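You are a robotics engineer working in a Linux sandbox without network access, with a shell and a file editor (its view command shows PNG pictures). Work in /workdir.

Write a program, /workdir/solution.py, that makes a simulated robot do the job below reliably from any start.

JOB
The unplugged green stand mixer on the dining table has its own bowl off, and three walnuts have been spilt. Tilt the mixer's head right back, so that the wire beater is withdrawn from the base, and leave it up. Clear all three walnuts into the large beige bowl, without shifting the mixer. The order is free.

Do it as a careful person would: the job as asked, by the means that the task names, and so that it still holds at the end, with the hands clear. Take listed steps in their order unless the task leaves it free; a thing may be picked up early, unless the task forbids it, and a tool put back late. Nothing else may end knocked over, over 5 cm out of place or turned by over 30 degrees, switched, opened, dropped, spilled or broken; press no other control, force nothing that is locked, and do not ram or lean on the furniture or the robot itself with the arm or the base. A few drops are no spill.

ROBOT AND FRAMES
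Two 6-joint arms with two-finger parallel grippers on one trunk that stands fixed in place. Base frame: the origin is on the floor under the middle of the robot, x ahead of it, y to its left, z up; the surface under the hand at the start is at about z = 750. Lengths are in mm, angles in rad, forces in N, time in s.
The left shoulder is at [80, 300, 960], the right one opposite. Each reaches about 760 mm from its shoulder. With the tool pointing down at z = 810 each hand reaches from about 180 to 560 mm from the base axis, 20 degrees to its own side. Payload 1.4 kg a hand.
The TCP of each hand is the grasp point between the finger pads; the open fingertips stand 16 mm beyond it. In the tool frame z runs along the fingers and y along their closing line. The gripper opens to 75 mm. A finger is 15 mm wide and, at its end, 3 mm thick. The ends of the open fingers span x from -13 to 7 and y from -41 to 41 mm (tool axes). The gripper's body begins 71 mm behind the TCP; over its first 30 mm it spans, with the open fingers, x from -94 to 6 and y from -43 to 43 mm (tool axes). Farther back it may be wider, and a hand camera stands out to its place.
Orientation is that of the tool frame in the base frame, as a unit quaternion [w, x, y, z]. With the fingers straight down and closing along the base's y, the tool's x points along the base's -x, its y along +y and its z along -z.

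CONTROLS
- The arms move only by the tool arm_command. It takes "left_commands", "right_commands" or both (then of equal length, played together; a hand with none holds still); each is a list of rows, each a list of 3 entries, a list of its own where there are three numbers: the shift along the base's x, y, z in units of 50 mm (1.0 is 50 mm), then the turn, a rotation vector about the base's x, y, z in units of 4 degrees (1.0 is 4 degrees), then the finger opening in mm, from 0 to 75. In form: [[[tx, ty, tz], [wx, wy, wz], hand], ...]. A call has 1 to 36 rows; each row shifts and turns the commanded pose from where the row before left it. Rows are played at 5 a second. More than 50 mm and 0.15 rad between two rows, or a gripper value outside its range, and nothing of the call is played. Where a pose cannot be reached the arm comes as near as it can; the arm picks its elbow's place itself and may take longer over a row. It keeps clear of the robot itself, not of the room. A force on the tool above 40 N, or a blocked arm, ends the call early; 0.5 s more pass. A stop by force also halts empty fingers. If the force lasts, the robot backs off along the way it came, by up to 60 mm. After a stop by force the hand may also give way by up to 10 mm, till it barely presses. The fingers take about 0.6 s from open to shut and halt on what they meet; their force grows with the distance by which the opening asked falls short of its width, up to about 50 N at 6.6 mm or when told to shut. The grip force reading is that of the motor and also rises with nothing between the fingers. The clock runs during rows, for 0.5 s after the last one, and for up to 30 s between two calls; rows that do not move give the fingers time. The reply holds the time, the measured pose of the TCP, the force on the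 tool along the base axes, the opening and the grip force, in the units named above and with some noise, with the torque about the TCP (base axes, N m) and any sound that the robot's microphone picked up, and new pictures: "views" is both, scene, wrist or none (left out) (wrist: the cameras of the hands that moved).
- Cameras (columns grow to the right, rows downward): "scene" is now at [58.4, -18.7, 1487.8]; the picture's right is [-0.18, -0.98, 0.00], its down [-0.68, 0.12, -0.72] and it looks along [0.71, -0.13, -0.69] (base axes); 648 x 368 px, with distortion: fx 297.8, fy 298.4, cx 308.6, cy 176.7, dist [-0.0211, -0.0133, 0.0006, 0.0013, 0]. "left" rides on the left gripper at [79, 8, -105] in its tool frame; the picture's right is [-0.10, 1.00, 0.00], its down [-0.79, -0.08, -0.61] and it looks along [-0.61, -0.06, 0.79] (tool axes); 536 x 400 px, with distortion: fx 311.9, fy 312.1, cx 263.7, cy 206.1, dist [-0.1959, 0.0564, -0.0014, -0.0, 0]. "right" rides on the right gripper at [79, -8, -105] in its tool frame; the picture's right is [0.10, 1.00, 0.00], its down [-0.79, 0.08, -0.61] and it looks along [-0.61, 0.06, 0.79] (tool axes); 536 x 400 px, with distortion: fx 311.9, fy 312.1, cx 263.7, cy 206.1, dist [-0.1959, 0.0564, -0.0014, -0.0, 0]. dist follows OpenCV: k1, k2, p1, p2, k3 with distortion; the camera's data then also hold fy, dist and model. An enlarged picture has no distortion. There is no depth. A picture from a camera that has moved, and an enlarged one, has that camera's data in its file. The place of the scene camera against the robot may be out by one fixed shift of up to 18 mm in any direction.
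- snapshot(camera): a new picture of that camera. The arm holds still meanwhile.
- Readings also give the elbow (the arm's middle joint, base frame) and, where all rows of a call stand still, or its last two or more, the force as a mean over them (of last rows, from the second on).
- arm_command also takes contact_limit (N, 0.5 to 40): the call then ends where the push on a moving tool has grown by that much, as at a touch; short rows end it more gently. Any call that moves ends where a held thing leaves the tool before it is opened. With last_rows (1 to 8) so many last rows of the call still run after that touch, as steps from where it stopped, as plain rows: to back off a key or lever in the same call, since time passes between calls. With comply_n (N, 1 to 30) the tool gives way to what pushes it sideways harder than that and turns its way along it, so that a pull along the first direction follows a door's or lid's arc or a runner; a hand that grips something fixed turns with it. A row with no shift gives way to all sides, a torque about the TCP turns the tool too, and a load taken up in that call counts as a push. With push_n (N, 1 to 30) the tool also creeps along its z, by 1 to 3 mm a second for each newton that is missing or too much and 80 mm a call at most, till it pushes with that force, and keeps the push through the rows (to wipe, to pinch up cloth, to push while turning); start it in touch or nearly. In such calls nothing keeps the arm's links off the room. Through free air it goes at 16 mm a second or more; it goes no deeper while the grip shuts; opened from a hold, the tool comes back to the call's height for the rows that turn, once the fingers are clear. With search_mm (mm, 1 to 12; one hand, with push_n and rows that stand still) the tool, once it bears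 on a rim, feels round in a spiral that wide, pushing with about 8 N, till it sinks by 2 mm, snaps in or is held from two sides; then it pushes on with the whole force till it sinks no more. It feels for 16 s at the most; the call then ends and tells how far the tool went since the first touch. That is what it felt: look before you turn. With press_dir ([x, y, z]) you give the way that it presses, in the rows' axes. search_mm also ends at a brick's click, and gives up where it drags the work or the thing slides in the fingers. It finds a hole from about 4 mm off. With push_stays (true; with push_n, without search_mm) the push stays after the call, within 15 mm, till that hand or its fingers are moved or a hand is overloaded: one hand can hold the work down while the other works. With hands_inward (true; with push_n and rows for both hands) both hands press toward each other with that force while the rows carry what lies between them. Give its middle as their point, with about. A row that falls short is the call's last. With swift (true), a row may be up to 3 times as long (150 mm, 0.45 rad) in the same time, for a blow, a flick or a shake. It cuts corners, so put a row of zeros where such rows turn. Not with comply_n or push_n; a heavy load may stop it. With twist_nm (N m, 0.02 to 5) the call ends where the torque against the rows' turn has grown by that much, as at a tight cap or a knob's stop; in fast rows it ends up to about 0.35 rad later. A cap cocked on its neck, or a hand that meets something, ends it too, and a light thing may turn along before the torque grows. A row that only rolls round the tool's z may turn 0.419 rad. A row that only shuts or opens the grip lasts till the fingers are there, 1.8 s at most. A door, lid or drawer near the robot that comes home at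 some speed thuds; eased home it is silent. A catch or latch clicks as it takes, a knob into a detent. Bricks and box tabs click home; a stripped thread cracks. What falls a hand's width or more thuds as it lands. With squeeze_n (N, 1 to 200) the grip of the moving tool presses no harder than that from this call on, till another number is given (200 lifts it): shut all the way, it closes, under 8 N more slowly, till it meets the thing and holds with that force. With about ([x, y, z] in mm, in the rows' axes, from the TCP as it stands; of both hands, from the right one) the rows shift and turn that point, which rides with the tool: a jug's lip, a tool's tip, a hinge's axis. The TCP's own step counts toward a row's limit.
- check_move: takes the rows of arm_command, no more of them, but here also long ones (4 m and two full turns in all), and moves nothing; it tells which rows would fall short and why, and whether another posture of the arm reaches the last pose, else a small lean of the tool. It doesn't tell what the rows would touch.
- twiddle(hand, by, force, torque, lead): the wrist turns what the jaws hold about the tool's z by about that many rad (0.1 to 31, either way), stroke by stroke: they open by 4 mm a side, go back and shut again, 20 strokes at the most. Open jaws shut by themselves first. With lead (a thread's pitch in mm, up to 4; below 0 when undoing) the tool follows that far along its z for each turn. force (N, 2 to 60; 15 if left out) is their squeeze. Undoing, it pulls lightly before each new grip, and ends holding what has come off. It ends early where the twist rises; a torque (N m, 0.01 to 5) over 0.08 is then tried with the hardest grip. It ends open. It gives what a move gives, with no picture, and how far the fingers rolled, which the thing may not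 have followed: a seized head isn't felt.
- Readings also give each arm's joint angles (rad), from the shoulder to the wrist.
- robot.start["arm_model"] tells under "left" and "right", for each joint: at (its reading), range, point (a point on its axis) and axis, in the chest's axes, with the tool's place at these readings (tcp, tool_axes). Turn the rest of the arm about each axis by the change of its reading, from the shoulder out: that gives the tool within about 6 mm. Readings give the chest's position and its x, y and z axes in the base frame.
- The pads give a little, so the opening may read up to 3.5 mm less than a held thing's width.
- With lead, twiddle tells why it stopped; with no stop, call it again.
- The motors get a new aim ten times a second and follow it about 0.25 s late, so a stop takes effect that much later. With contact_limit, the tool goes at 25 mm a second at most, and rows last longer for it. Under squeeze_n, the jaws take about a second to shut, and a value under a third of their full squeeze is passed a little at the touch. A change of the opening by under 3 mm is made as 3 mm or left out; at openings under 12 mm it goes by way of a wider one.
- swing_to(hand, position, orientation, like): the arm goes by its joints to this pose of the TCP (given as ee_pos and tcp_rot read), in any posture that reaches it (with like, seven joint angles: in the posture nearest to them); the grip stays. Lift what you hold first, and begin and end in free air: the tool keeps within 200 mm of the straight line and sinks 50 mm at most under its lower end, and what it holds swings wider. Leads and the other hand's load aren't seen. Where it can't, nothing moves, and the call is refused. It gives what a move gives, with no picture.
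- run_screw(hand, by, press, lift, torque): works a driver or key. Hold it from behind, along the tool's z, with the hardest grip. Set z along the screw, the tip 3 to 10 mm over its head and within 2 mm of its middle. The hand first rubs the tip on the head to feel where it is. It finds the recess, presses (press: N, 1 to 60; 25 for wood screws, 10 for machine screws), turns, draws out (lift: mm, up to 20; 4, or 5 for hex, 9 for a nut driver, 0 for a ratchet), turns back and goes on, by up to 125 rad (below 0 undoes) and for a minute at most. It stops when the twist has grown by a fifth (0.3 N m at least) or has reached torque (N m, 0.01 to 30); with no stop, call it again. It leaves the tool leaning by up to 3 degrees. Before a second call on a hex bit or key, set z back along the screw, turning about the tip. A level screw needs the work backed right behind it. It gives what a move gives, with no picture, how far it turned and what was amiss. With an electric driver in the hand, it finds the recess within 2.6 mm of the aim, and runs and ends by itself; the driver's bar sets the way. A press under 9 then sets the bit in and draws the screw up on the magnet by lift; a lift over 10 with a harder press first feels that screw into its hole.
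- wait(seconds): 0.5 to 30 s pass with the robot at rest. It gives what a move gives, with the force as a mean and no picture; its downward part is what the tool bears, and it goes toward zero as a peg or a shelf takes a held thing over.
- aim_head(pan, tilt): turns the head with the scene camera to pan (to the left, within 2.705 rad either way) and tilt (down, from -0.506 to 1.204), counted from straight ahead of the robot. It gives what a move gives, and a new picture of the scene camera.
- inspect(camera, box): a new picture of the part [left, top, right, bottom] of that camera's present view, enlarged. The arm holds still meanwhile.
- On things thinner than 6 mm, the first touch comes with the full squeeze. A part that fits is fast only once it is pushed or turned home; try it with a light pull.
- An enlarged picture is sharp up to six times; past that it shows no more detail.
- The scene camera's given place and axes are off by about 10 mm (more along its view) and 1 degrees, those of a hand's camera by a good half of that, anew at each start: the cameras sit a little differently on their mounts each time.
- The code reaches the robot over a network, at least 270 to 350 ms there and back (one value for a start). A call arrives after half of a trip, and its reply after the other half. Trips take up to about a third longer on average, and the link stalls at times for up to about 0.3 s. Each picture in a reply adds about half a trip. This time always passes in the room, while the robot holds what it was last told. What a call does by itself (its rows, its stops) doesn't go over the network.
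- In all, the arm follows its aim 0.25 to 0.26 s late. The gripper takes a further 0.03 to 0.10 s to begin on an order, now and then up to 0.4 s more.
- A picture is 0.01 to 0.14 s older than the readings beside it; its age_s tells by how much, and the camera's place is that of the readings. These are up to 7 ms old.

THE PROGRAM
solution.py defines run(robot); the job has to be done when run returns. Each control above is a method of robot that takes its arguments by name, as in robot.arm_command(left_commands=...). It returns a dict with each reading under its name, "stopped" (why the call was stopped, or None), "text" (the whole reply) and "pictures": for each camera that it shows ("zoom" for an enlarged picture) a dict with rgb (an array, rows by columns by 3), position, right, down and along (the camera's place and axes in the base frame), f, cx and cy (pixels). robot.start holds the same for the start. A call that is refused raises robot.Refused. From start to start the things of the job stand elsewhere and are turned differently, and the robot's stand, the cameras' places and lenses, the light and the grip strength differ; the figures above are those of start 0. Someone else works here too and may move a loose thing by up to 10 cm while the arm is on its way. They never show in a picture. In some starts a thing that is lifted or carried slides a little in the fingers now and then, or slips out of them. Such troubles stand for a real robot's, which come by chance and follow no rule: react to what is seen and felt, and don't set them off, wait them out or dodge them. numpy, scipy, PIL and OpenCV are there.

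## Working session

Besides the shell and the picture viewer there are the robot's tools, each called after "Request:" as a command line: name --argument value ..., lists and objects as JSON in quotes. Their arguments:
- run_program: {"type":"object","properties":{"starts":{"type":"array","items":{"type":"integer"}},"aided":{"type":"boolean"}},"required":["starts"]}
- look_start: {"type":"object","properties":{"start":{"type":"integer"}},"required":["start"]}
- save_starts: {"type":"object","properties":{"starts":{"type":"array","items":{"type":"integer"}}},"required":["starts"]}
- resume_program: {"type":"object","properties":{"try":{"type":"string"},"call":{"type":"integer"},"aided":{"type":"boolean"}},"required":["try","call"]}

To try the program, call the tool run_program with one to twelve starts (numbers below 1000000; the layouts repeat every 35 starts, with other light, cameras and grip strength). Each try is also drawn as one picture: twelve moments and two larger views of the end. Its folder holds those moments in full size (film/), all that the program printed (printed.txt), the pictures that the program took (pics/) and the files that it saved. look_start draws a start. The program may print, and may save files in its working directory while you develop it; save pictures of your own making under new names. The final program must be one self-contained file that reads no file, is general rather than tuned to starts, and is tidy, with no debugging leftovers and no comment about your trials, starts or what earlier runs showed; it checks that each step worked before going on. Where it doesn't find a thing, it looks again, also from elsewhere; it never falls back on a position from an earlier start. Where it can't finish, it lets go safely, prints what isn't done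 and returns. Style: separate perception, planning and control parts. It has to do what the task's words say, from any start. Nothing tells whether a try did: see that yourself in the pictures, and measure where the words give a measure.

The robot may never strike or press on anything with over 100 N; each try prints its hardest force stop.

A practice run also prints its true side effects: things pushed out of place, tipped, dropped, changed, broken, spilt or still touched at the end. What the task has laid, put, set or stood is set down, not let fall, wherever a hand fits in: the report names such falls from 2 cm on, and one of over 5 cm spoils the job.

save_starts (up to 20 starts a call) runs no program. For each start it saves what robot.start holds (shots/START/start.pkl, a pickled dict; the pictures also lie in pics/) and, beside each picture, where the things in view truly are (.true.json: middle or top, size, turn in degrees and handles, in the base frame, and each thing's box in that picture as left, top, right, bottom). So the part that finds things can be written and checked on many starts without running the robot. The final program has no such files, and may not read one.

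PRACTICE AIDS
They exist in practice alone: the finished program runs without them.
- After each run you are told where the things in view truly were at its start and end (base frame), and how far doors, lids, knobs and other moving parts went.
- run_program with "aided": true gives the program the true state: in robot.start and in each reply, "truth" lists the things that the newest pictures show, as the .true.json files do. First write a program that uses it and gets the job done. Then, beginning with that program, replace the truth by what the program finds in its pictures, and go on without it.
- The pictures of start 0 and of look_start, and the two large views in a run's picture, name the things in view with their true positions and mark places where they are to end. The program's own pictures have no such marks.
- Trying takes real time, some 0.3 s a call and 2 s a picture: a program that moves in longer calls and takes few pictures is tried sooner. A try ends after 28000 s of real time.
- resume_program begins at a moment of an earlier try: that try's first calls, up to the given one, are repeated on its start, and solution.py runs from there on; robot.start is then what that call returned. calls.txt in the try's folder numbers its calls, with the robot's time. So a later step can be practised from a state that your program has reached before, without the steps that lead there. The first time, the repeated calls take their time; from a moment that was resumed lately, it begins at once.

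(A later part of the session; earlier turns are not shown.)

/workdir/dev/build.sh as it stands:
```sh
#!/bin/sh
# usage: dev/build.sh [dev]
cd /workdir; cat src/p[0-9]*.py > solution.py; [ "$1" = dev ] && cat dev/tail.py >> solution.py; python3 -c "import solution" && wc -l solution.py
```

```bash
cd /workdir; cat src/p4_planning.py
```

```text
# ======================================================================================
# Planning
# ======================================================================================

PICK_OPENING, RELEASE_OPENING, BAR_OPENING, BAR_RELEASE = 62.0, 46.0, 50.0, 26.0
ROUTE_ROOM, AMPLE_ROOM, LEAST_ROOM = 24.0, 10.0, 1.5
AMPLE_SPARE, LEAST_SPARE = 50.0, 2.0
RELAY_COST = 3.0
SEARCH_RADIUS = 380.0


def room_at(arm, parts, angles, opening, held=None, grazing=False, ample=AMPLE_ROOM):
    """The gap between the arm and the things, up to `ample`. Far from the TCP it is less sure, and counts for less.

    With `grazing`, the fingertips may come down to the level surfaces that a walnut can lie on.
    """
    centres, radii, distances = arm.balls(angles, opening, held)
    doubt = 1 + np.minimum(distances, 180) / 80
    margin = radii + ample * doubt
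    gap = np.broadcast_to(margin, centres.shape[:-1]).copy()
    for shape, pose in parts:
        local = apply(inverse(pose), centres)
        near = np.nonzero(np.maximum(shape.low - local, local - shape.high).max(-1) < margin)
        credit = 14 * (distances[near[-1]] < 55) if grazing and shape in (TABLE, BASE, PLATE) else 0
        gap[near] = np.minimum(gap[near], shape.distance(local[near]) + credit)
    return ((gap - radii) / doubt).min(-1)


class Rating:
    """Weighs candidate moves by their cost and by the room and the reach that they have to spare.

    A move costs more if its `entry`, the pose that it starts from, is like that of one that has failed.
    """

    def __init__(self, arm, entry, cost):
        self.arm, self.cost, self.spare = arm, cost, np.minimum(arm.joints(entry)[1], AMPLE_SPARE)
        self.room = np.full(len(cost), AMPLE_ROOM)
        for mishap in arm.mishaps:
            apart = ((entry - mishap) ** 2).sum(-2)
            self.cost = self.cost + 3 * np.exp(-apart[:, 3] / 60 ** 2 - 8 * apart[:, :3].sum(1))

    def must_reach(self, poses):
        self.spare = np.minimum(self.spare, self.arm.joints(poses)[1])

    def must_bear(self, poses, force):
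        self.spare = np.minimum(self.spare, self.arm.travel_left(self.arm.pressing(poses, force)))

    def must_clear(self, poses, parts, opening, **options):
        self.must_reach(poses)
        worth = np.flatnonzero((self.spare > 0) & (self.room > -5))
        for some in np.array_split(worth, 1 + len(worth) // 200):
            room = room_at(self.arm, parts, self.arm.joints(poses[some])[0], opening, **options)
            self.room[some] = np.minimum(self.room[some], room)

    @property
    def feasible(self):
        return (self.room > LEAST_ROOM) & (self.spare > LEAST_SPARE)

    @property
    def merit(self):
        def worth(amount, ample):
            return np.log(np.maximum(amount, 1) / ample) + np.minimum(amount - 1, 0) / 4
        room = np.where(self.spare > 0, self.room, -5)
        return 6 * worth(room, AMPLE_ROOM) + 3 * worth(self.spare, AMPLE_SPARE) - self.cost


def search(make, rate, *ranges):
    """The best plan that make(...) gives for values within the ranges, or None if none is feasible."""
    low, high = np.array(ranges, float).T
    random = np.random.default_rng(0)
    values = random.uniform(low, high, (300 * len(ranges), len(ranges)))
    for width in (0.15, 0.1, 0.06, 0.03, 0.015):
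        best = values[np.argsort(-rate(make(*values.T)).merit)[:10]]
        scatter = width * (high - low) * random.normal(size=(160, len(ranges)))
        values = np.clip(np.vstack([best, np.repeat(best, 16, 0) + scatter]), low, high)
    rating = rate(make(*values.T))
    index = np.where(rating.feasible, rating.merit, -np.inf).argmax()
    return replace(make(*values[index]), merit=rating.merit[index]) if rating.feasible[index] else None


def best_of(plans):
    return max((plan for plan in plans if plan is not None), key=lambda plan: plan.merit, default=None)


def stacked(*columns):
    return np.stack(np.broadcast_arrays(*columns), -1).astype(float)


def backed(poses, distance):
    """Tool poses drawn back along the fingers."""
    return shifted(poses, -distance * poses[..., :3, 2])


@dataclass(frozen=True)
class Lift:
    """A way to hold the head's handle through its arc, with one finger above the bar and one below."""
    arm: Arm
    roll: float
    slant: float
    first_pitch: float
    last_pitch: float
    sideways: float
    depth: float
    merit: float = 0.0

    def pose(self, scene):
        pitch = self.first_pitch + (self.last_pitch - self.first_pitch) * scene.tilt / FULL_TILT
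        axes = scene.mixer[:3, :3] @ turn(stacked(0, pitch, 0)) @ tool_axes(self.slant, np.pi / 2, self.roll)
        grip = apply(scene.head_pose(), BAR_MIDDLE + stacked(0, self.sideways, 0))
        return pose_of(grip, axes) @ pose_of(stacked(2, 0, -self.depth))

    def entry(self, scene):
        return backed(self.pose(scene), 110)


def bar_heading(scene):
    """The way that the handle goes as the head rises."""
    return unit(scene.head_pose()[:3, :3] @ np.cross(Y, BAR_MIDDLE - HINGE))


def bar_opening(scene):
    return np.interp(scene.tilt, (0, 20 * DEG), (BAR_OPENING, BAR_RELEASE))


def plan_lift(arms, scene):
    stages = [replace(scene, tilt=tilt) for tilt in np.linspace(scene.tilt, FULL_TILT, 3)]
    checks = [*[(stage, 2 * BAR.radius, 0) for stage in stages], *[(scene, bar_opening(scene), d) for d in (0, 110)],
              *[(stages[-1], BAR_RELEASE, d) for d in (0, 25, 70)]]

    def rate(lifts):
        pitches = abs(lifts.first_pitch) + abs(lifts.last_pitch + 0.2)
        rating = Rating(lifts.arm, lifts.entry(scene),
                        4 * abs(lifts.slant) + 2 * pitches + abs(lifts.sideways) / 16 + abs(lifts.depth - 3) / 1.5)
        for stage in stages:
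            rating.must_reach(lifts.pose(stage))
            rating.must_bear(lifts.pose(stage), 15 * bar_heading(stage))
        for stage, opening, distance in checks:
            parts = [part for part in stage.parts() if part[0] is not BAR]
            rating.must_clear(backed(lifts.pose(stage), distance), parts, opening)
        return rating

    return best_of(search(partial(Lift, arm, roll), rate, (-0.9, 0.9), (-0.35, 0.25), (-0.55, 0.3), (-15, 15), (3, 7))
                   for arm in arms for roll in (-np.pi / 2, np.pi / 2))


@dataclass(frozen=True)
class Reach:
    """A straight move that brings the point `hold` of the tool to a walnut's place; `way_out` leads back."""
    arm: Arm
    place: np.ndarray
    axes: np.ndarray
    hold: np.ndarray
    way_out: np.ndarray
    merit: float = 0.0

    @property
    def lean(self):
        return np.arccos(np.clip(-self.axes[..., 2, 2], -1, 1))

    def pose(self, share_out=0.0):
        return pose_of(self.place + share_out * self.way_out, self.axes) @ pose_of(-self.hold)


def plan_pick(arm, scene, place, leans=(0, 55 * DEG)):
    """How to take a walnut from a place on a level surface, or to set one down there."""
    parts = scene.without(place).parts()

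    def make(heading, lean):
        axes = tool_axes(heading, lean)
        tips = np.maximum(16 * np.cos(lean), 15 * np.cos(lean) + FINGER_BACK * np.sin(lean))
        hold = stacked(-2, 0, (tips + 1.5 - WALNUT_SEAT + 2 * np.sin(lean)) / np.cos(lean))
        return Reach(arm, place, axes, hold, 70 * unit(0.4 * Z - axes[..., 2]))

    def rate(reaches):
        wrist = arm.joints(reaches.pose())[0][:, 4:] - (np.pi / 2, 0)
        rating = Rating(arm, reaches.pose(1.0), 5 * abs(reaches.lean - 25 * DEG) + abs(wrist).sum(1))
        for share in (0.0, 0.4, 1.0):
            rating.must_clear(reaches.pose(share), parts, PICK_OPENING + 6, grazing=True)
        return rating

    return search(make, rate, (-np.pi, np.pi), leans)


def plan_relay(pick, scene, other_arm):
    """Where to set a picked walnut down on the mixer's base, so that the other hand can take it on."""
    options = []
    for local in product((-132, -20), (-75, 0, 75)):
        place = scene.resting(apply(scene.mixer, vec(*local, 0)))
        level = np.ptp(scene.resting(circle(place, 12, 8))[:, 2]) < 1
        if level and all(norm(place - centre) > 55 for centre in scene.walnuts):
            onward = plan_pick(other_arm, scene, place)
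            put = onward and plan_pick(pick.arm, scene, place, (pick.lean - 8 * DEG, pick.lean + 8 * DEG))
            options.append(put and replace(put, merit=put.merit + onward.merit))
    return best_of(options)


def plan_drop_off(arm, scene, hold, like=None):
    """How to set a held walnut down in the bowl; with `like`, in the attitude of that plan."""
    parts, floor = scene.parts(), scene.resting(scene.bowl)[2]

    def make(x, y, gap, retreat, *attitude):
        axes = like.axes if like else tool_axes(*attitude)
        place = scene.resting(scene.bowl + stacked(x, y, 0))
        for centre in scene.walnuts:
            rise = np.sqrt(np.maximum((2 * WALNUT.radius + 4) ** 2 - norm((place - centre)[..., :2]) ** 2, 0))
            place[..., 2] = np.maximum(place[..., 2], (centre[2] + rise) * (rise > 0))
        place[..., 2] += gap
        slope = Z + axes[..., 2] / axes[..., 2:, 2] * (1, 1, 0) * np.asarray(retreat)[..., None]
        return Reach(arm, place, axes, hold, (scene.bowl[2] + BOWL.rim_height + 50 - place[..., 2:]) * slope)

    def rate(reaches):
        wrist = arm.joints(reaches.pose())[0][:, 4:] - (np.pi / 2, 0)
        off_centre = norm((reaches.place - scene.bowl)[:, :2])
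        rating = Rating(arm, reaches.pose(1.0),
                        0.35 * (reaches.place[:, 2] - floor) + (off_centre / 35) ** 2 + 0.5 * abs(wrist).sum(1))
        for share in (0.0, 0.25, 0.6, 1.0):
            rating.must_clear(reaches.pose(share), parts, RELEASE_OPENING, held=hold if share > 0.5 else None)
        return rating

    attitudes = () if like else ((-np.pi, np.pi), (0, 45 * DEG), (-1.5, 1.5))
    return search(make, rate, (-46, 46), (-46, 46), (3, 12), (0, 1), *attitudes)


def plan_clearing(arms, scene):
    """The pick of the walnut that is easiest to clear, and a place to relay it to if one hand cannot do it all."""
    drop_offs = {arm: plan_drop_off(arm, scene, vec(-2, 0, 7)) for arm in arms}
    picks = [pick for arm in arms for walnut in scene.loose_walnuts() if (pick := plan_pick(arm, scene, walnut))]
    options = [(pick.merit + drop_offs[pick.arm].merit, pick, None) for pick in picks if drop_offs[pick.arm]]
    best = max((merit for merit, *_ in options), default=-np.inf)
    for pick, other in product(picks, arms):
        if other is not pick.arm and drop_offs[other]:
            merit = pick.merit + drop_offs[other].merit - RELAY_COST
            relay = plan_relay(pick, scene, other) if merit > best else None
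            if relay:
                options.append((merit + relay.merit, pick, relay))
    return max(options, key=lambda option: option[0], default=(0, None, None))[1:]


def plan_look(arm, scene, target):
    """How to hold the hand so that its camera looks down on a point."""
    def make(heading, lean):
        return Reach(arm, target, tool_axes(heading, lean), vec(-30, 0, 170), Z)

    def rate(reaches):
        rating = Rating(arm, reaches.pose(), 4 * reaches.lean + abs(arm.joints(reaches.pose())[0][:, 5]))
        rating.must_clear(reaches.pose(), scene.parts(), FULL_OPENING)
        return rating

    return search(make, rate, (-np.pi, np.pi), (0, 40 * DEG))


def between(angles, spacing=0.025):
    """Closely spaced joint angles along straight joint moves through the given ones."""
    steps = [np.linspace(a, b, 2 + int(abs(b - a).max() / spacing))[1:] for a, b in zip(angles, angles[1:])]
    return np.vstack([angles[:1], *steps])


def plan_route(arm, scene, start, goal, opening, held=None):
    """Joint angles that lead the tool from one pose to another, by a short way that keeps well clear of the things."""
    ends, parts = arm.joints(np.array([start, goal]))[0], scene.parts()
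    needed = min(AMPLE_ROOM / 2, room_at(arm, parts, ends, opening, held).min() - 1)
    routes = [ends]
    for poses in [np.array([start, goal]), *arm.chain(np.linspace(*ends, 5)[1:-1])[0][:, None]]:
        for shift in product((0, -50, -110, -190), (-90, 0, 90), (-70, 0, 25, 55, 100, 160)):
            angles, spare = arm.joints(shifted(poses, shift))
            if spare.min() > LEAST_SPARE:
                routes.append(np.vstack([ends[:1], angles, ends[1:]]))

    def steps(path):
        return norm(np.gradient(arm.chain(path)[0][:, :3, 3], axis=0)) + 2

    best, least_cost = None, np.inf
    for path in sorted(map(between, routes), key=lambda path: steps(path).sum()):
        if steps(path).sum() > least_cost:
            break
        room = room_at(arm, parts, path, opening, held, ample=ROUTE_ROOM)
        cost = steps(path) @ (1 + 25 * (1 - room / ROUTE_ROOM) ** 2)
        if room.min() >= needed and cost < least_cost:
            best, least_cost = path, cost
    return best


def rest_pose(arm):
    """Where a hand waits: out to its side, clear of the things and of the scene camera's view of them."""
    return pose_of(vec(320, 430 * arm.side, 930), tool_axes(25 * DEG * arm.side, 0.0))


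def search_spots(scene, view):
    """Where a hand should look for a lost walnut: first where the view is blocked, then near the things."""
    middle = scene.middle()
    spots = scene.resting(patch(middle, SEARCH_RADIUS, 20))
    spots = spots[~scene.in_bowl(spots) & (COLUMN.distance(apply(inverse(scene.mixer), spots)) > 10)]
    scores = 150 * ~view.sees(spots, scene.parts()[1:]) - norm(spots - middle - TABLE_TOP * Z)
    return spots[strongest(scores, spots, 140, 14)]
```

```bash
cd /workdir; cat src/p5_control.py; cat dev/tail.py
```

```text
# ======================================================================================
# Control
# ======================================================================================

TRAVEL_PACE, CARRY_PACE, NEAR_PACE = 36.0, 22.0, 10.0  # mm a row
WALNUT_SQUEEZE, BAR_SQUEEZE = 18, 30
RIGHT_BACK = FULL_TILT - 2.5 * DEG
MOST_STEPS = 22


class Setback(Exception):
    """A step did not work. The job backs out, looks at the scene anew and goes on from there."""


class Link:
    """The robot, and the latest of each of its readings."""

    def __init__(self, robot):
        self.robot, self.readings = robot, dict(robot.start)

    def call(self, control, **arguments):
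        try:
            reply = getattr(self.robot, control)(**arguments)
        except self.robot.Refused as refusal:
            raise Setback(f"{control} was refused: {refusal}") from refusal
        self.readings.update(reply)
        return reply

    def picture(self, camera):
        return self.call("snapshot", camera=camera)["pictures"][camera]


class Hand:
    """One arm with its gripper and its camera."""

    def __init__(self, link, name):
        self.link, self.name, self.arm = link, name, Arm(name)
        self.aim, self.opening = self.pose, FULL_OPENING
        self.pick = None  # how the walnut in the fingers was picked
        self.exit = None  # the least opening and the poses that lead out of a tight place
        self.mount, self.mount_support = np.eye(4), 0.0
        self.calibrate(link.robot.start["pictures"][name])

    def reading(self, name):
        return np.asarray(self.link.readings[f"{self.name}_{name}"], float)

    @property
    def pose(self):
        return pose_of(self.tcp, Rotation.from_quat(np.roll(self.reading("tcp_rot"), -1)).as_matrix())

    @property
    def tcp(self):
        return self.reading("ee_pos")

    @property
    def width(self):
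        return float(self.reading("grip_width"))

    @property
    def held(self):
        """Where a held walnut is in the tool's frame, or None."""
        return self.pick.hold if self.pick and self.width > 22 else None

    def screen(self):
        """This arm as a part that hides things from the scene camera."""
        centres, radii, _ = self.arm.balls(self.arm.joints(self.pose)[0], self.width)
        return Screen(centres, radii + 14), np.eye(4)

    def calibrate(self, picture):
        mount, support = find_camera_mount(View(picture, inverse(self.pose)), self.width)
        if support > max(self.mount_support, 0.7):
            self.mount, self.mount_support = mount, support

    def look(self):
        picture = self.link.picture(self.name)
        covers = [(shape, self.pose) for shape in (PALM, *map(Block, finger_points(self.width)))]
        if self.held is not None:
            covers.append((WALNUT_COVER, self.pose @ pose_of(self.held)))
        return HandView(picture, self.pose @ self.mount @ inverse(self.pose), covers, self.tcp)

    def play(self, aims, still=1, **options):
        """Command these poses, a row each, and then some rows that stand still."""
        rows = []
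        for aim in [*aims, *[aims[-1]] * still]:
            shift, rotation = (aim - self.aim)[:3, 3] / 50, turn_between(self.aim, aim) / (4 * DEG)
            rows.append([shift.tolist(), rotation.tolist(), float(self.opening)])
            self.aim = aim
        for first in range(0, len(rows), 36):
            reply = self.link.call("arm_command", **{f"{self.name}_commands": rows[first:first + 36]}, **options)
            if reply["stopped"]:
                self.aim = self.pose
                raise Setback(f"the {self.name} arm was stopped: {reply['stopped']}")

    def follow(self, path, pace):
        """Go along a path of joint angles from where the hand is, easing in and out."""
        poses = self.arm.chain(path)[0]
        turns = norm(np.array([turn_between(a, b) for a, b in zip(poses, poses[1:])]))
        effort = np.r_[0, np.cumsum(np.maximum(norm(np.diff(poses[:, :3, 3], axis=0)), 280 * turns))] / pace
        rows = int(np.ceil(effort[-1])) + 2
        speed = np.minimum(np.minimum(np.arange(rows) + 1, rows - np.arange(rows)), 2.5)
        marks = effort[-1] * np.cumsum(speed) / speed.sum()
        self.aim = poses[0]
        self.play(self.arm.chain(np.stack([np.interp(marks, effort, joint) for joint in path.T], 1))[0])

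    def glide(self, *poses, pace=NEAR_PACE):
        self.follow(between(self.arm.joints(np.array([self.pose, *poses]))[0]), pace)

    def settle(self, pose, tolerance=1.5):
        """Glide to a pose, and make up for what the soft joints fall short of it."""
        for _ in range(4):
            if norm(pose[:3, 3] - self.tcp) < tolerance:
                break
            self.glide(pose)

    def travel(self, scene, goal, opening):
        """Go to a pose by a route that is clear of the things."""
        path = plan_route(self.arm, scene, self.pose, goal, max(self.width, opening), self.held)
        if path is None:
            raise Setback(f"the {self.name} hand has no clear way")
        self.opening = opening
        self.follow(path, TRAVEL_PACE if self.held is None else CARRY_PACE)

    @contextmanager
    def step_from(self, scene, entry, opening):
        """Go to the pose from which a step starts, and back out after it. If the step fails, plans are warned."""
        try:
            self.travel(scene, entry, opening)
            self.exit = opening, [self.pose]
            yield
        except Setback:
            self.arm.mishaps.append(entry)
            raise
        self.back_out()

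    def back_out(self):
        if self.exit:
            (opening, poses), self.exit = self.exit, None
            if self.opening < opening:
                self.opening, self.pick = opening, None
                self.play([self.aim], still=3)
            if norm(poses[-1][:3, 3] - self.tcp) > 3:
                self.glide(*poses, pace=1.5 * NEAR_PACE)

    def grip(self, squeeze):
        self.opening = 0.0
        self.play([self.aim], still=4, squeeze_n=squeeze)

    def check_hold(self):
        if self.held is None:
            raise Setback("the walnut slipped out of the fingers")

    def set_down(self, reach):
        """Lower the held walnut to its place. It is let go as the hand backs out."""
        self.check_hold()
        way_out = [reach.pose(share) for share in (0.25, 0.6, 1.0)]
        self.glide(*way_out[::-1], reach.pose(0.05))
        self.settle(reach.pose(), 2.5)
        self.check_hold()
        self.exit = RELEASE_OPENING, way_out

    def put_on_level(self, scene, put):
        with self.step_from(scene, put.pose(1.0), 0.0):
            self.set_down(put)

    def rest(self, scene):
        """Back out, put a held walnut back where it lay, and go aside."""
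        self.back_out()
        if self.held is not None:
            self.put_on_level(scene, self.pick)
        self.pick = None
        if norm(self.tcp - rest_pose(self.arm)[:3, 3]) > 30:
            self.travel(scene, rest_pose(self.arm), FULL_OPENING)


class Lookout:
    """Surveys the things with the scene camera."""
    AIMS = [(0, 0.8), (0.6, 0.8), (-0.6, 0.8), (0, 0.5), (0, 1.1)]

    def __init__(self, link, hands):
        self.link, self.hands = link, hands
        self.mount, self.mount_doubt, self.wide = np.eye(4), 1.0, None

    @property
    def correction(self):
        return self.wide.pose @ inverse(self.wide.read_pose)

    def correct(self, motion):
        """Move the camera, and with it all that is seen from now on."""
        self.wide.pose = motion @ self.wide.pose
        self.mount = inverse(self.wide.read_pose) @ self.wide.pose

    def look(self):
        self.wide = View(self.link.picture("scene"), covers=[hand.screen() for hand in self.hands])
        self.wide.pose = self.wide.read_pose @ self.mount

    def close_up(self, points):
        reply = self.link.call("inspect", camera="scene", box=self.wide.box_round(points, 12))
        return View(reply["pictures"]["zoom"], self.correction, self.wide.covers)

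    def mixer(self, last):
        """The mixer's place and tilt; it is looked for where it was last, and then everywhere."""
        fits = [fit_mixer(self.wide, last.moved(-last.mixer[2, 3] * Z), self.mount_doubt)] if last else []
        if not fits or fits[0][2] < 0.7:
            fits += [fit_mixer(self.wide, guess, self.mount_doubt)
                     for tilt in np.linspace(0, FULL_TILT, 5) for guess in guess_mixers(self.wide, tilt, 4)]
        scene, rough, _ = max(fits, key=lambda fit: fit[2])
        corners = np.vstack([apply(scene.mixer, BASE.corners), apply(scene.head_pose(), HEAD.corners)])
        view = self.close_up(apply(inverse(rough), corners))
        view.pose = rough @ view.pose
        scene, fine, support = fit_mixer(view, scene, self.mount_doubt)
        if support < 0.55:
            return None
        self.correct(fine @ rough)
        self.mount_doubt = 1e-3
        return scene

    def bowl(self, scene, last):
        """The scene with the bowl and the walnuts in it; it is looked for where it was last, and then everywhere."""
        for near, radius in [*([(last.bowl, 130)] if last else []), (scene.mixer[:3, 3], 620)]:
            place = find_bowl(self.wide, scene, near * (1, 1, 0), radius)[0]
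            view = self.close_up(np.vstack([circle(place + z * Z, 125) for z in (TABLE_TOP, BOWL.rim_height)]))
            place, _, support = find_bowl(view, scene, place, 15)
            if support > 0.6:
                return with_walnuts(replace(scene, bowl=place, walnuts=()), view, patch(place, 70, 3))
        return None

    def walnuts_near(self, scene, centre, radius):
        if not self.wide.shows(self.wide.project(centre)):
            return scene
        return with_walnuts(scene, self.close_up(circle(centre, radius)), patch(centre, radius, 3))

    def survey(self, last):
        """The scene, with the walnuts that are on the mixer or in the bowl. It turns the head if it has to."""
        for aim in [None, *self.AIMS]:
            if aim:
                self.link.call("aim_head", pan=aim[0], tilt=aim[1])
            self.look()
            scene = self.mixer(last)
            scene = scene and self.bowl(scene, last)
            if scene:
                return self.walnuts_near(scene, apply(scene.mixer, vec(-90, 0, BASE_TOP)), 215)
        raise Setback("the mixer or the bowl is not to be seen")


class Job:
    """Surveys the scene, does the next step that it calls for, and surveys it again."""

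    def __init__(self, robot):
        self.link = Link(robot)
        self.hands = [Hand(self.link, name) for name in ("left", "right")]
        self.arms = [hand.arm for hand in self.hands]
        self.lookout = Lookout(self.link, self.hands)
        self.scene = None
        self.misses = []  # the places where a hand's camera found no walnut

    def hand_of(self, plan):
        return self.hands[self.arms.index(plan.arm)]

    # ----- The mixer's head

    def sight_handle(self, hand, twist, reach):
        """Shift the scene to where the hand's camera shows the mixer. Returns the view's twist."""
        guess = twisted(twist, hand.tcp)
        motion, support = align(hand.look(), moved_parts(self.scene.mixer_parts(), guess),
                                vec(25, 25, 25, *[HandView.TWIST_DOUBT] * 3), reach, vec(-0.3, 0, 0.3) * reach)
        if support < 0.45:
            raise Setback("the hand's camera does not find the mixer where it was")
        self.scene = self.scene.moved(hand.tcp - apply(inverse(motion @ guess), hand.tcp))
        return turn_between(np.eye(4), motion @ guess)

    def raise_head(self):
        lift = plan_lift(self.arms, self.scene)
        if lift is None:
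            raise Setback("neither hand can reach the mixer's handle")
        hand, surveyed, twist = self.hand_of(lift), self.scene, 0 * Z
        with hand.step_from(self.scene, lift.entry(self.scene), bar_opening(self.scene)):
            for reach, distance in ((84, 40), (36, 0), (24, 0)):
                twist = self.sight_handle(hand, twist, reach)
                hand.settle(backed(lift.pose(self.scene), distance))
            self.lookout.correct(pose_of((self.scene.mixer - surveyed.mixer)[:3, 3] * (1, 1, 0)))
            hand.grip(BAR_SQUEEZE)
            if not 6 < hand.width < 17:
                raise Setback("the fingers did not close on the handle")
            self.scene = self.scene.moved(hand.tcp - lift.pose(self.scene)[:3, 3])
            try:
                self.swing_head(hand, lift)
            finally:
                hand.exit = BAR_RELEASE, [backed(hand.pose, 25), backed(hand.pose, 70)]

    def swing_head(self, hand, lift):
        """Lead the held handle up its arc, with just the force that it takes, till the head meets its stop."""
        def lead_to(tilt, force):
            stage = replace(self.scene, tilt=tilt)
            aim = hand.arm.chain(hand.arm.pressing(lift.pose(stage), force * bar_heading(stage)))[0]
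            rows = 1 + int(max(norm((aim - hand.aim)[:3, 3]) / NEAR_PACE, norm(turn_between(hand.aim, aim)) / 0.04))
            way = np.linspace(*hand.arm.joints(np.array([hand.aim, aim]))[0], rows + 1)[1:]
            hand.play(hand.arm.chain(way)[0], still=3)
            asked, now = (apply(inverse(stage.mixer), point) - HINGE for point in (lift.pose(stage)[:3, 3], hand.tcp))
            self.scene = replace(stage, tilt=tilt + np.arctan2(np.cross(asked, now)[1], asked @ now))
            if hand.width < 5:
                raise Setback("the handle slipped out of the fingers")
            return -hand.reading("mean force") @ bar_heading(self.scene)

        hand.aim, force, pushes = hand.pose, 4.0, []
        while self.scene.tilt < FULL_TILT - 5 * DEG:
            if force > 30 or len(pushes) > 90:
                raise Setback("the head does not give way")
            tilt = self.scene.tilt
            pushes.append(lead_to(tilt + 1.5 * DEG, force))
            force = max(0.0, force + np.interp(self.scene.tilt - tilt, vec(0.4, 1.3, 2.2, 4) * DEG, (2, 0, 0, -2)))
        running = np.median(pushes[-4:] or [13.0])
        for tilt in np.arange(self.scene.tilt + 1.5 * DEG, FULL_TILT + 4 * DEG, 0.5 * DEG):
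            if lead_to(tilt, force) > running + 3.5 and self.scene.tilt > RIGHT_BACK:
                break
        lead_to(self.scene.tilt - 0.4 * DEG, 0.0)

    # ----- The walnuts

    def sight_walnut(self, hand, pick, leeway):
        """The pick, moved to where the hand's camera shows its walnut."""
        steps = np.linspace(-leeway, leeway, 13)
        found = find_walnuts(hand.look(), pick.place + np.array(list(product(steps, repeat=3))))
        nearest = min(found, key=lambda centre: norm(centre - pick.place), default=None)
        if nearest is None or norm(nearest - pick.place) > 1.3 * leeway:
            self.misses.append(pick.place)
            raise Setback("the hand's camera does not find the walnut where it was")
        return replace(pick, place=nearest)

    def take(self, hand, pick):
        with hand.step_from(self.scene, pick.pose(1.0), PICK_OPENING):
            others = self.scene.without(pick.place)
            for leeway, share in ((24, 0.4), (15, 0.0), (12, 0.0)):
                pick = self.sight_walnut(hand, pick, leeway)
                hand.settle(pick.pose(share))
            hand.grip(WALNUT_SQUEEZE)
            if not 26 < hand.width < 40:
                raise Setback("the fingers did not close on the walnut")
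            self.scene, hand.pick, hand.exit = others, pick, (0.0, [pick.pose(0.4), pick.pose(1.0)])
        hand.check_hold()

    def sight_bowl(self, hand):
        """Put the bowl, and the walnuts in it, where the hand's camera shows them. Returns how far it was off."""
        view, before = hand.look(), self.scene
        place, twist, support = find_bowl(view, before, before.bowl, 130)
        if support < 0.55:
            raise Setback("the hand's camera does not find the bowl")
        view.move(twisted(-twist, view.pivot))
        moved = before.with_bowl_at(place)
        scene = with_walnuts(replace(moved, walnuts=tuple(moved.loose_walnuts())), view, patch(place, 70, 3))
        hidden = [c for c in moved.walnuts if all(norm(c - seen) > 27 for seen in scene.walnuts)]
        self.scene = replace(scene, walnuts=(*scene.walnuts, *hidden))
        return norm(place - before.bowl)

    def put_in_bowl(self, hand):
        for _ in range(3):
            hand.check_hold()
            drop_off = plan_drop_off(hand.arm, self.scene, hand.held)
            if drop_off is None:
                break
            with hand.step_from(self.scene, drop_off.pose(1.0), 0.0):
                if self.sight_bowl(hand) < 30:
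                    drop_off = plan_drop_off(hand.arm, self.scene, drop_off.hold, like=drop_off)
                    if drop_off:
                        hand.set_down(drop_off)
                        return
        raise Setback("the hand cannot reach into the bowl")

    def clear_walnut(self):
        pick, relay = plan_clearing(self.arms, self.scene)
        if pick is None:
            raise Setback("no hand can bring a walnut to the bowl")
        hand = self.hand_of(pick)
        self.take(hand, pick)
        if relay:
            place = relay.place + hand.pick.place - pick.place
            hand.put_on_level(self.scene, replace(relay, place=place, hold=pick.hold))
        else:
            self.put_in_bowl(hand)

    # ----- Looking round

    def look_by_hand(self, target):
        look = best_of(plan_look(arm, self.scene, target) for arm in self.arms)
        if look:
            hand = self.hand_of(look)
            hand.travel(self.scene, look.pose(), FULL_OPENING)
            if self.scene.in_bowl(target):
                self.sight_bowl(hand)
            else:
                self.scene = with_walnuts(self.scene, hand.look(), patch(target, 150, 3))
            hand.rest(self.scene)

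    def looks(self):
        """Look at the scene, pausing after each look: the survey, into the bowl, over the table and behind things."""
        self.scene = self.lookout.survey(self.scene)
        yield
        self.look_by_hand(self.scene.resting(self.scene.bowl))
        yield
        middle = self.scene.middle() + TABLE_TOP * Z
        for tile in sorted(patch(middle, SEARCH_RADIUS, 220), key=lambda tile: norm(tile - middle)):
            self.scene = self.lookout.walnuts_near(self.scene, tile, 175)
            yield
        for spot in search_spots(self.scene, self.lookout.wide):
            self.look_by_hand(spot)
            yield

    def look_round(self):
        """Look till the next step is plain or all the walnuts are seen in the bowl."""
        for _ in self.looks():
            for centre in self.scene.loose_walnuts():
                if sum(norm(centre - miss) < 25 for miss in self.misses) >= 3:
                    self.scene = self.scene.without(centre)
            if self.scene.tilt < RIGHT_BACK or self.scene.loose_walnuts() or self.scene.cleared() >= WALNUT_COUNT:
                return

    # ----- The job as a whole

    def make_ready(self):
        """Bring the hands out of the scene camera's view, and calibrate their cameras again where that is unsure."""
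        for hand in self.hands:
            hand.glide(shifted(hand.pose, 30 * Z), rest_pose(hand.arm), pace=TRAVEL_PACE)
            if hand.mount_support < 0.85:
                hand.calibrate(self.link.picture(hand.name))

    def rest_hands(self):
        if self.scene is None:
            self.make_ready()
        else:
            for hand in self.hands:
                hand.rest(self.scene)

    def next_step(self):
        if self.scene.tilt < RIGHT_BACK:
            return self.raise_head
        if self.scene.cleared() < WALNUT_COUNT and self.scene.loose_walnuts():
            return self.clear_walnut
        return None

    def undone(self):
        if self.scene is None:
            return ["the mixer and the bowl were not found"]
        missing = WALNUT_COUNT - self.scene.cleared()
        return (["the mixer's head is not right back"] * bool(self.scene.tilt < RIGHT_BACK)
                + [f"{missing} of the walnuts not seen in the bowl"] * (missing > 0))

    def run(self):
        """The last two rounds begin no new step, so that the hands can let go and come clear."""
        for rounds_left in range(MOST_STEPS + 2, 0, -1):
            try:
                self.rest_hands()
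                self.look_round()
                step = self.next_step()
                if step is None or rounds_left <= 2:
                    break
                step()
            except Setback as setback:
                print(f"Setback: {setback}.")
        undone = "; ".join(self.undone())
        print(f"Not done: {undone}." if undone else "Done: the head is right back and the walnuts are in the bowl.")


def run(robot):
    Job(robot).run()


# ---------------- development logging ----------------
import pickle as _pk, time as _tm, traceback as _tb
np.set_printoptions(suppress=True, precision=1, linewidth=200)
_LOG=[]; _TRUTH={}; _CALLS=[]; _TXT=[]; _print=print
def _say(*a): _TXT.append(' '.join(str(x) for x in a))
def print(*a): _say(*a); _print('[%d]'%len(_CALLS),*a)
def _short(t):
    return t['name'][-6:], (t['now'] if 'now' in t else [round(v) for v in t['centre']])
_call=Link.call
def _logged(self, control, **a):
    r=_call(self, control, **a)
    if 'truth' in r and r.get('pictures'):
        _TRUTH['now']=r['truth']
    _CALLS.append((control,{k:v for k,v in a.items() if 'commands' not in k},{k:v for k,v in r.items() if k!='pictures'}))
    for l in r.get('text','').split('\n'):
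        if 'sound' in l or 'reach' in l: print('   '+l[:150])
    return r
Link.call=_logged
def _pack(x):
    if isinstance(x,View): return ('View2',cv2.imencode('.png',x.rgb)[1],x.read_pose,x.pose.copy(),x.focal,x.centre,x.distortion,type(x).__name__,_pack(list(x.covers)),x.pivot)
    if isinstance(x,Scene): return ('Scene',x.mixer,x.tilt,x.bowl,x.walnuts)
    if isinstance(x,Shape):
        for n,v in globals().items():
            if v is x: return ('Name',n)
        if isinstance(x,Block): return ('Block',x.corners)
        if isinstance(x,Screen): return ('Screen',x.centres,x.radii)
        if isinstance(x,Cup): return ('Name','BOWL_COVER')
        return ('Name','WALNUT_COVER')
    if isinstance(x,(list,tuple)): return [_pack(v) for v in x]
    if isinstance(x,dict): return {k:_pack(v) for k,v in x.items()}
    if isinstance(x,np.ndarray) and x.size>3000: return x.astype(np.float32)
    return x
def _wrap(name,show):
    f=globals()[name]
    def g(*a,**k):
        if (name=='align' and isinstance(a[1][0][0],Edge)) or (name=='fit_mixer' and a[0].distortion.any()): return f(*a,**k)
        pa=_pack(a); r=f(*a,**k)
        _LOG.append((name,len(_CALLS),pa,_pack(k),_pack(r),_TRUTH.get('now')))
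        _say('  [%d] %s%s %s'%(len(_CALLS),name,'*' if isinstance(a[0],HandView) else '',show(r,*a,**k)))
        return r
    globals()[name]=g
def _tr(n): return [np.array(t['centre']) for t in _TRUTH.get('now') or [] if t['name']==n]
def _err(c,n):
    t=_tr(n)
    return (c-min(t,key=lambda p:norm(p-c))).round(0) if t else ''
_wrap('align',lambda r,v,*a,**k:'shift %s turn %s sup %.2f'%(apply(r[0],v.eye+150*v.pose[:3,2])-v.eye-150*v.pose[:3,2],turn_between(np.eye(4),r[0])/DEG,r[1]))
_wrap('fit_mixer',lambda r,*a,**k:'%s yaw %.1f tilt %.1f sup %.2f %s'%(r[0].mixer[:3,3],np.degrees(np.arctan2(r[0].mixer[1,0],r[0].mixer[0,0])),r[0].tilt/DEG,r[2],[_short(t) for t in _TRUTH.get('now') or [] if t['name'] in('stand mixer','stand mixer head')]))
_wrap('find_bowl',lambda r,*a,**k:'%s tw %s sup %.2f err %s'%(r[0],r[1][:2]/DEG,r[2],_err(r[0]+796*Z,'batter bowl')))
_wrap('find_walnuts',lambda r,*a,**k:' '.join('%s e%s'%(c.round(0),_err(c,'walnut')) for c in r)+' (%d)'%len(_tr('walnut')))
def _zyz(R):
    a=Rotation.from_matrix(R).as_euler('ZYZ',degrees=True); return np.round([a[0],180-a[1],a[2]])
def _plan(name):
    f=globals()[name]
    def g(*a,**k):
        t=_tm.process_time(); r=f(*a,**k)
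        for p in (r if isinstance(r,tuple) else [r]):
            if isinstance(p,Reach): _say('  %s %s %s %s merit %.1f (%.0fs)'%(name,p.arm.name,p.place,_zyz(p.axes),p.merit,_tm.process_time()-t))
            if isinstance(p,Lift): _say('  %s %s %s %.0f %.0f merit %.1f'%(name,p.arm.name,np.degrees([p.roll,p.slant,p.first_pitch,p.last_pitch]),p.sideways,p.depth,p.merit))
        return r
    globals()[name]=g
for _n in('plan_lift','plan_clearing','plan_drop_off'): _plan(_n)
_play=Hand.play
def _play2(self,aims,still=1,**o):
    swing=still==3 and self.opening==0
    _play(self,aims,still,**o)
    if swing:
        sc=_JOB[0].scene; f=self.reading('mean force'); t=bar_heading(sc)
        _say('   [%d] from %.1f push %.1f rad %.1f w %.1f'%(len(_CALLS),sc.tilt/DEG,-f@t,f@np.cross(t,sc.mixer[:3,1]),self.width))
    elif still>=3:
        _say('   [%d] %s open %.0f width %.1f force %.1f tcp %s'%(len(_CALLS),self.name,self.opening,self.width,self.reading('finger_force'),self.tcp))
        if _AIDED[0] and _ZOOM and still==4: _JOB[0].lookout.close_up(circle(self.tcp,70))
Hand.play=_play2
_AIDED=[False]; _JOB=[None]; _ZOOM=True
def run(robot):
    _AIDED[0]='truth' in robot.start
    try:
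        _JOB[0]=Job(robot); _say('mounts',[(h.mount[:3,3]+h.mount[:3,:3]@vec(79,0,-105)-vec(79,0,-105),round(h.mount_support,2)) for h in _JOB[0].hands])
        _JOB[0].run()
    except Exception: print(_tb.format_exc())
    print('time',_JOB[0].link.readings['time'],'cpu %.0f'%_tm.process_time())
    _pk.dump((_LOG,_CALLS),open('log.pkl','wb')); open('log.txt','w').write('\n'.join(_TXT)+'\n')
```

```bash
cd /workdir; dev/build.sh dev; cat dev/plantest.py; time timeout 500 python3 dev/plantest.py 0 29
```

```text
1636 solution.py
exec(open('/workdir/dev/load.py').read())
import warnings; warnings.simplefilter('ignore')
arms=[Arm('left'),Arm('right')]
def info(p,sc,o,**k):
    q,sp=p.arm.joints(p.pose()); return 'spare %.0f room %.1f merit %.1f'%(sp,room_at(p.arm,sc.parts(),q,o,**k),p.merit)
for s in map(int,sys.argv[1:]):
    sc=true_scene(s); t=time.time(); print('start',s,sc.mixer[:2,3],sc.bowl)
    l=plan_lift(arms,sc); a=l.arm; print('  lift',a.name,np.degrees([l.roll,l.slant,l.first_pitch,l.last_pitch]),round(l.sideways),round(l.depth),round(l.merit,1),[round(float(a.joints(l.pose(replace(sc,tilt=x)))[1])) for x in(0,FULL_TILT)],round(time.time()-t,1))
    sc=replace(sc,tilt=FULL_TILT)
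    for a in arms:
        t=time.time()
        print('  pick',a.name,[p and (zyz(p.axes)[:2].tolist(),round(float(p.merit),1)) for p in [plan_pick(a,sc,w) for w in sc.walnuts]],round(time.time()-t,1))
        t=time.time(); d=plan_drop_off(a,sc,vec(-2,0,7))
        if d: print('  drop',a.name,d.place-sc.bowl,zyz(d.axes),d.way_out,info(d,sc,46),round(time.time()-t,1))
start 0 [ 720. -150.] [575. 162.   0.]
  lift right [ 90.    0.4   2.8 -14.2] 0 3 -0.4 [94, 55] 4.1
  pick left [([-35.0, 52.0], -2.3), ([-41.0, 55.0], -12.3), None] 0.6
  drop left [-20.4   1.7 779.9] [-12.  18.   0.] [-33.3   7.3 111.1] spare 54 room 8.6 merit -4.1 1.0
  pick right [([2.0, 33.0], -1.3), ([41.0, 51.0], -3.1), ([9.0, 37.0], -1.1)] 1.3
start 29 [ 615. -120.] [697. 178.   0.]
  lift left [ 90.    0.3   1.5 -14.3] 1 3 -1.2 [97, 37] 5.4
  pick left [([-44.0, 35.0], -1.3), ([-5.0, 50.0], -3.2), ([-42.0, 38.0], -1.1)] 1.2
  drop left [-14.4   0.9 778.7] [-11.  38.  -2.] [-30.6   6.1 112.3] spare 19 room 4.5 merit -10.3 0.5
  pick right [([-19.0, 55.0], -5.5), ([7.0, 52.0], -3.0), ([28.0, 37.0], -1.1)] 1.2
real	0m16.140s
user	0m15.743s
sys	0m0.596s
```

Request:
run_program --starts '[0,1,2,6]' --aided true

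```text
start 0: the program ran to its end; ended at 436 s after 215 calls; force stops 0; side effects: none; picture: runs/010_start0/film.png
truly, at the start (base frame, mm): stand mixer head middle [731.0, -150.0, 1036.0], turned to -0.0 degrees (shut 0.0, open 50.0); walnut middle [590.0, -220.0, 800.0], turned 0.0 degrees; batter bowl middle [575.0, 162.0, 796.0], turned 28.0 degrees; walnut middle [590.0, -80.0, 800.0], turned 0.0 degrees; walnut middle [610.0, -150.0, 806.0], turned 0.0 degrees; stand mixer beater middle [650.0, -150.0, 881.0], turned to 0.0 degrees (shut 0.0, open 180.0); stand mixer middle [720.0, -150.0, 862.0], turned -90.0 degrees
truly, at the end (base frame, mm): stand mixer head middle [816.0, -150.0, 1112.0], turned to 49.9 degrees (shut 0.0, open 50.0); walnut middle [544.0, 187.0, 773.0], turned 20.0 degrees; batter bowl middle [575.0, 162.0, 796.0], turned 28.0 degrees; walnut middle [557.0, 134.0, 771.0], turned 76.0 degrees; walnut middle [600.0, 191.0, 771.0], turned -33.0 degrees
truly, parts that move: stand mixer head turns from 0 (shut) to 50 (open) degrees: -0 at the start, -0 to 50 on the way, 49.9 at the end; stand mixer beater turns from 0 (shut) to 180 (open) degrees: 0 at the start, 0 to 0.1 on the way, 0.1 at the end
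[62]    right hand out of reach, approached as far as the arm can: row 1 (row 1: the arm can't take that pose from this posture; short by 0.0 mm and 0.052 rad
[126] Setback: the hand's camera does not find the walnut where it was.
[215] Done: the head is right back and the walnuts are in the bowl.
[215] time 433.6 cpu 59

start 1: the program ran to its end; ended at 320 s after 148 calls; force stops 0; side effects: none; picture: runs/010_start1/film.png
truly, at the start (base frame, mm): stand mixer head middle [681.0, -100.0, 1036.0], turned to -0.0 degrees (shut 0.0, open 50.0); walnut middle [540.0, -170.0, 800.0], turned 0.0 degrees; batter bowl middle [552.0, 191.0, 796.0], turned -163.0 degrees; walnut middle [540.0, -30.0, 800.0], turned 0.0 degrees; walnut middle [560.0, -100.0, 806.0], turned 0.0 degrees; stand mixer beater middle [600.0, -100.0, 881.0], turned to 0.0 degrees (shut 0.0, open 180.0); stand mixer middle [670.0, -100.0, 862.0], turned -90.0 degrees
truly, at the end (base frame, mm): stand mixer head middle [766.0, -100.0, 1112.0], turned to 49.9 degrees (shut 0.0, open 50.0); walnut middle [521.0, 203.0, 771.0], turned 21.0 degrees; batter bowl middle [552.0, 191.0, 796.0], turned -163.0 degrees; walnut middle [578.0, 179.0, 772.0], turned 58.0 degrees; walnut middle [572.0, 227.0, 773.0], turned -26.0 degrees
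truly, parts that move: stand mixer head turns from 0 (shut) to 50 (open) degrees: -0 at the start, -0 to 50 on the way, 49.9 at the end; stand mixer beater turns from 0 (shut) to 180 (open) degrees: 0 at the start, 0 to 0.1 on the way, 0.1 at the end; stand mixer speed dial turns from 0 (shut) to 120 (open) degrees: 0 at the start, 0 to 0 on the way, 0 at the end
[119] Setback: the hand's camera does not find the walnut where it was.
[148] Done: the head is right back and the walnuts are in the bowl.
[148] time 317.1 cpu 52

start 2: the program ran to its end; ended at 295 s after 135 calls; force stops 0; side effects: none; picture: runs/010_start2/film.png
truly, at the start (base frame, mm): stand mixer head middle [681.0, 0.0, 1036.0], turned to -0.0 degrees (shut 0.0, open 50.0); walnut middle [540.0, -70.0, 800.0], turned 0.0 degrees; batter bowl middle [473.0, 280.0, 796.0], turned -17.0 degrees; walnut middle [540.0, 70.0, 800.0], turned 0.0 degrees; walnut middle [560.0, 0.0, 806.0], turned 0.0 degrees; stand mixer beater middle [600.0, 0.0, 881.0], turned to 0.0 degrees (shut 0.0, open 180.0); stand mixer middle [670.0, 0.0, 862.0], turned -90.0 degrees
truly, at the end (base frame, mm): stand mixer head middle [766.0, 0.0, 1112.0], turned to 49.9 degrees (shut 0.0, open 50.0); walnut middle [452.0, 284.0, 771.0], turned 16.0 degrees; batter bowl middle [473.0, 280.0, 796.0], turned -17.0 degrees; walnut middle [485.0, 284.0, 773.0], turned 21.0 degrees; walnut middle [478.0, 247.0, 773.0], turned 149.0 degrees
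truly, parts that move: stand mixer head turns from 0 (shut) to 50 (open) degrees: -0 at the start, -0 to 50 on the way, 49.9 at the end; stand mixer beater turns from 0 (shut) to 180 (open) degrees: 0 at the start, 0 to 0.1 on the way, 0.1 at the end; stand mixer speed dial turns from 0 (shut) to 120 (open) degrees: 0 at the start, 0 to 0 on the way, 0 at the end
[135] Done: the head is right back and the walnuts are in the bowl.
[135] time 292.7 cpu 47

start 6: the program ran to its end; ended at 323 s after 156 calls; force stops 0; side effects: none; picture: runs/010_start6/film.png
truly, at the start (base frame, mm): stand mixer head middle [729.0, 22.0, 1036.0], turned to -0.0 degrees (shut 0.0, open 50.0); walnut middle [679.0, -127.0, 800.0], turned 45.0 degrees; batter bowl middle [399.0, 123.0, 796.0], turned -162.0 degrees; walnut middle [580.0, -28.0, 800.0], turned 45.0 degrees; walnut middle [643.0, -64.0, 806.0], turned 45.0 degrees; stand mixer beater middle [672.0, -35.0, 881.0], turned to 0.0 degrees (shut 0.0, open 180.0); stand mixer plug middle [792.0, 255.0, 771.0], turned 45.0 degrees; stand mixer middle [721.0, 14.0, 862.0], turned -45.0 degrees
truly, at the end (base frame, mm): stand mixer head middle [789.0, 82.0, 1111.0], turned to 49.6 degrees (shut 0.0, open 50.0); walnut middle [381.0, 103.0, 771.0], turned 71.0 degrees; batter bowl middle [399.0, 123.0, 796.0], turned -162.0 degrees; walnut middle [387.0, 150.0, 773.0], turned 26.0 degrees; walnut middle [420.0, 135.0, 772.0], turned -34.0 degrees; iron teapot middle [117.0, 705.0, 953.0], turned 135.0 degrees; black box lid middle [114.0, 764.0, 870.0], turned -45.0 degrees; black wooden box middle [114.0, 764.0, 806.0], turned -45.0 degrees
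truly, parts that move: stand mixer head turns from 0 (shut) to 50 (open) degrees: -0 at the start, -0 to 50 on the way, 49.6 at the end; stand mixer beater turns from 0 (shut) to 180 (open) degrees: 0 at the start, 0 to 0.1 on the way, 0.1 at the end; stand mixer speed dial turns from 0 (shut) to 120 (open) degrees: 0 at the start, 0 to 0 on the way, 0 at the end
[156] Done: the head is right back and the walnuts are in the bowl.
[156] time 320.3 cpu 44
```

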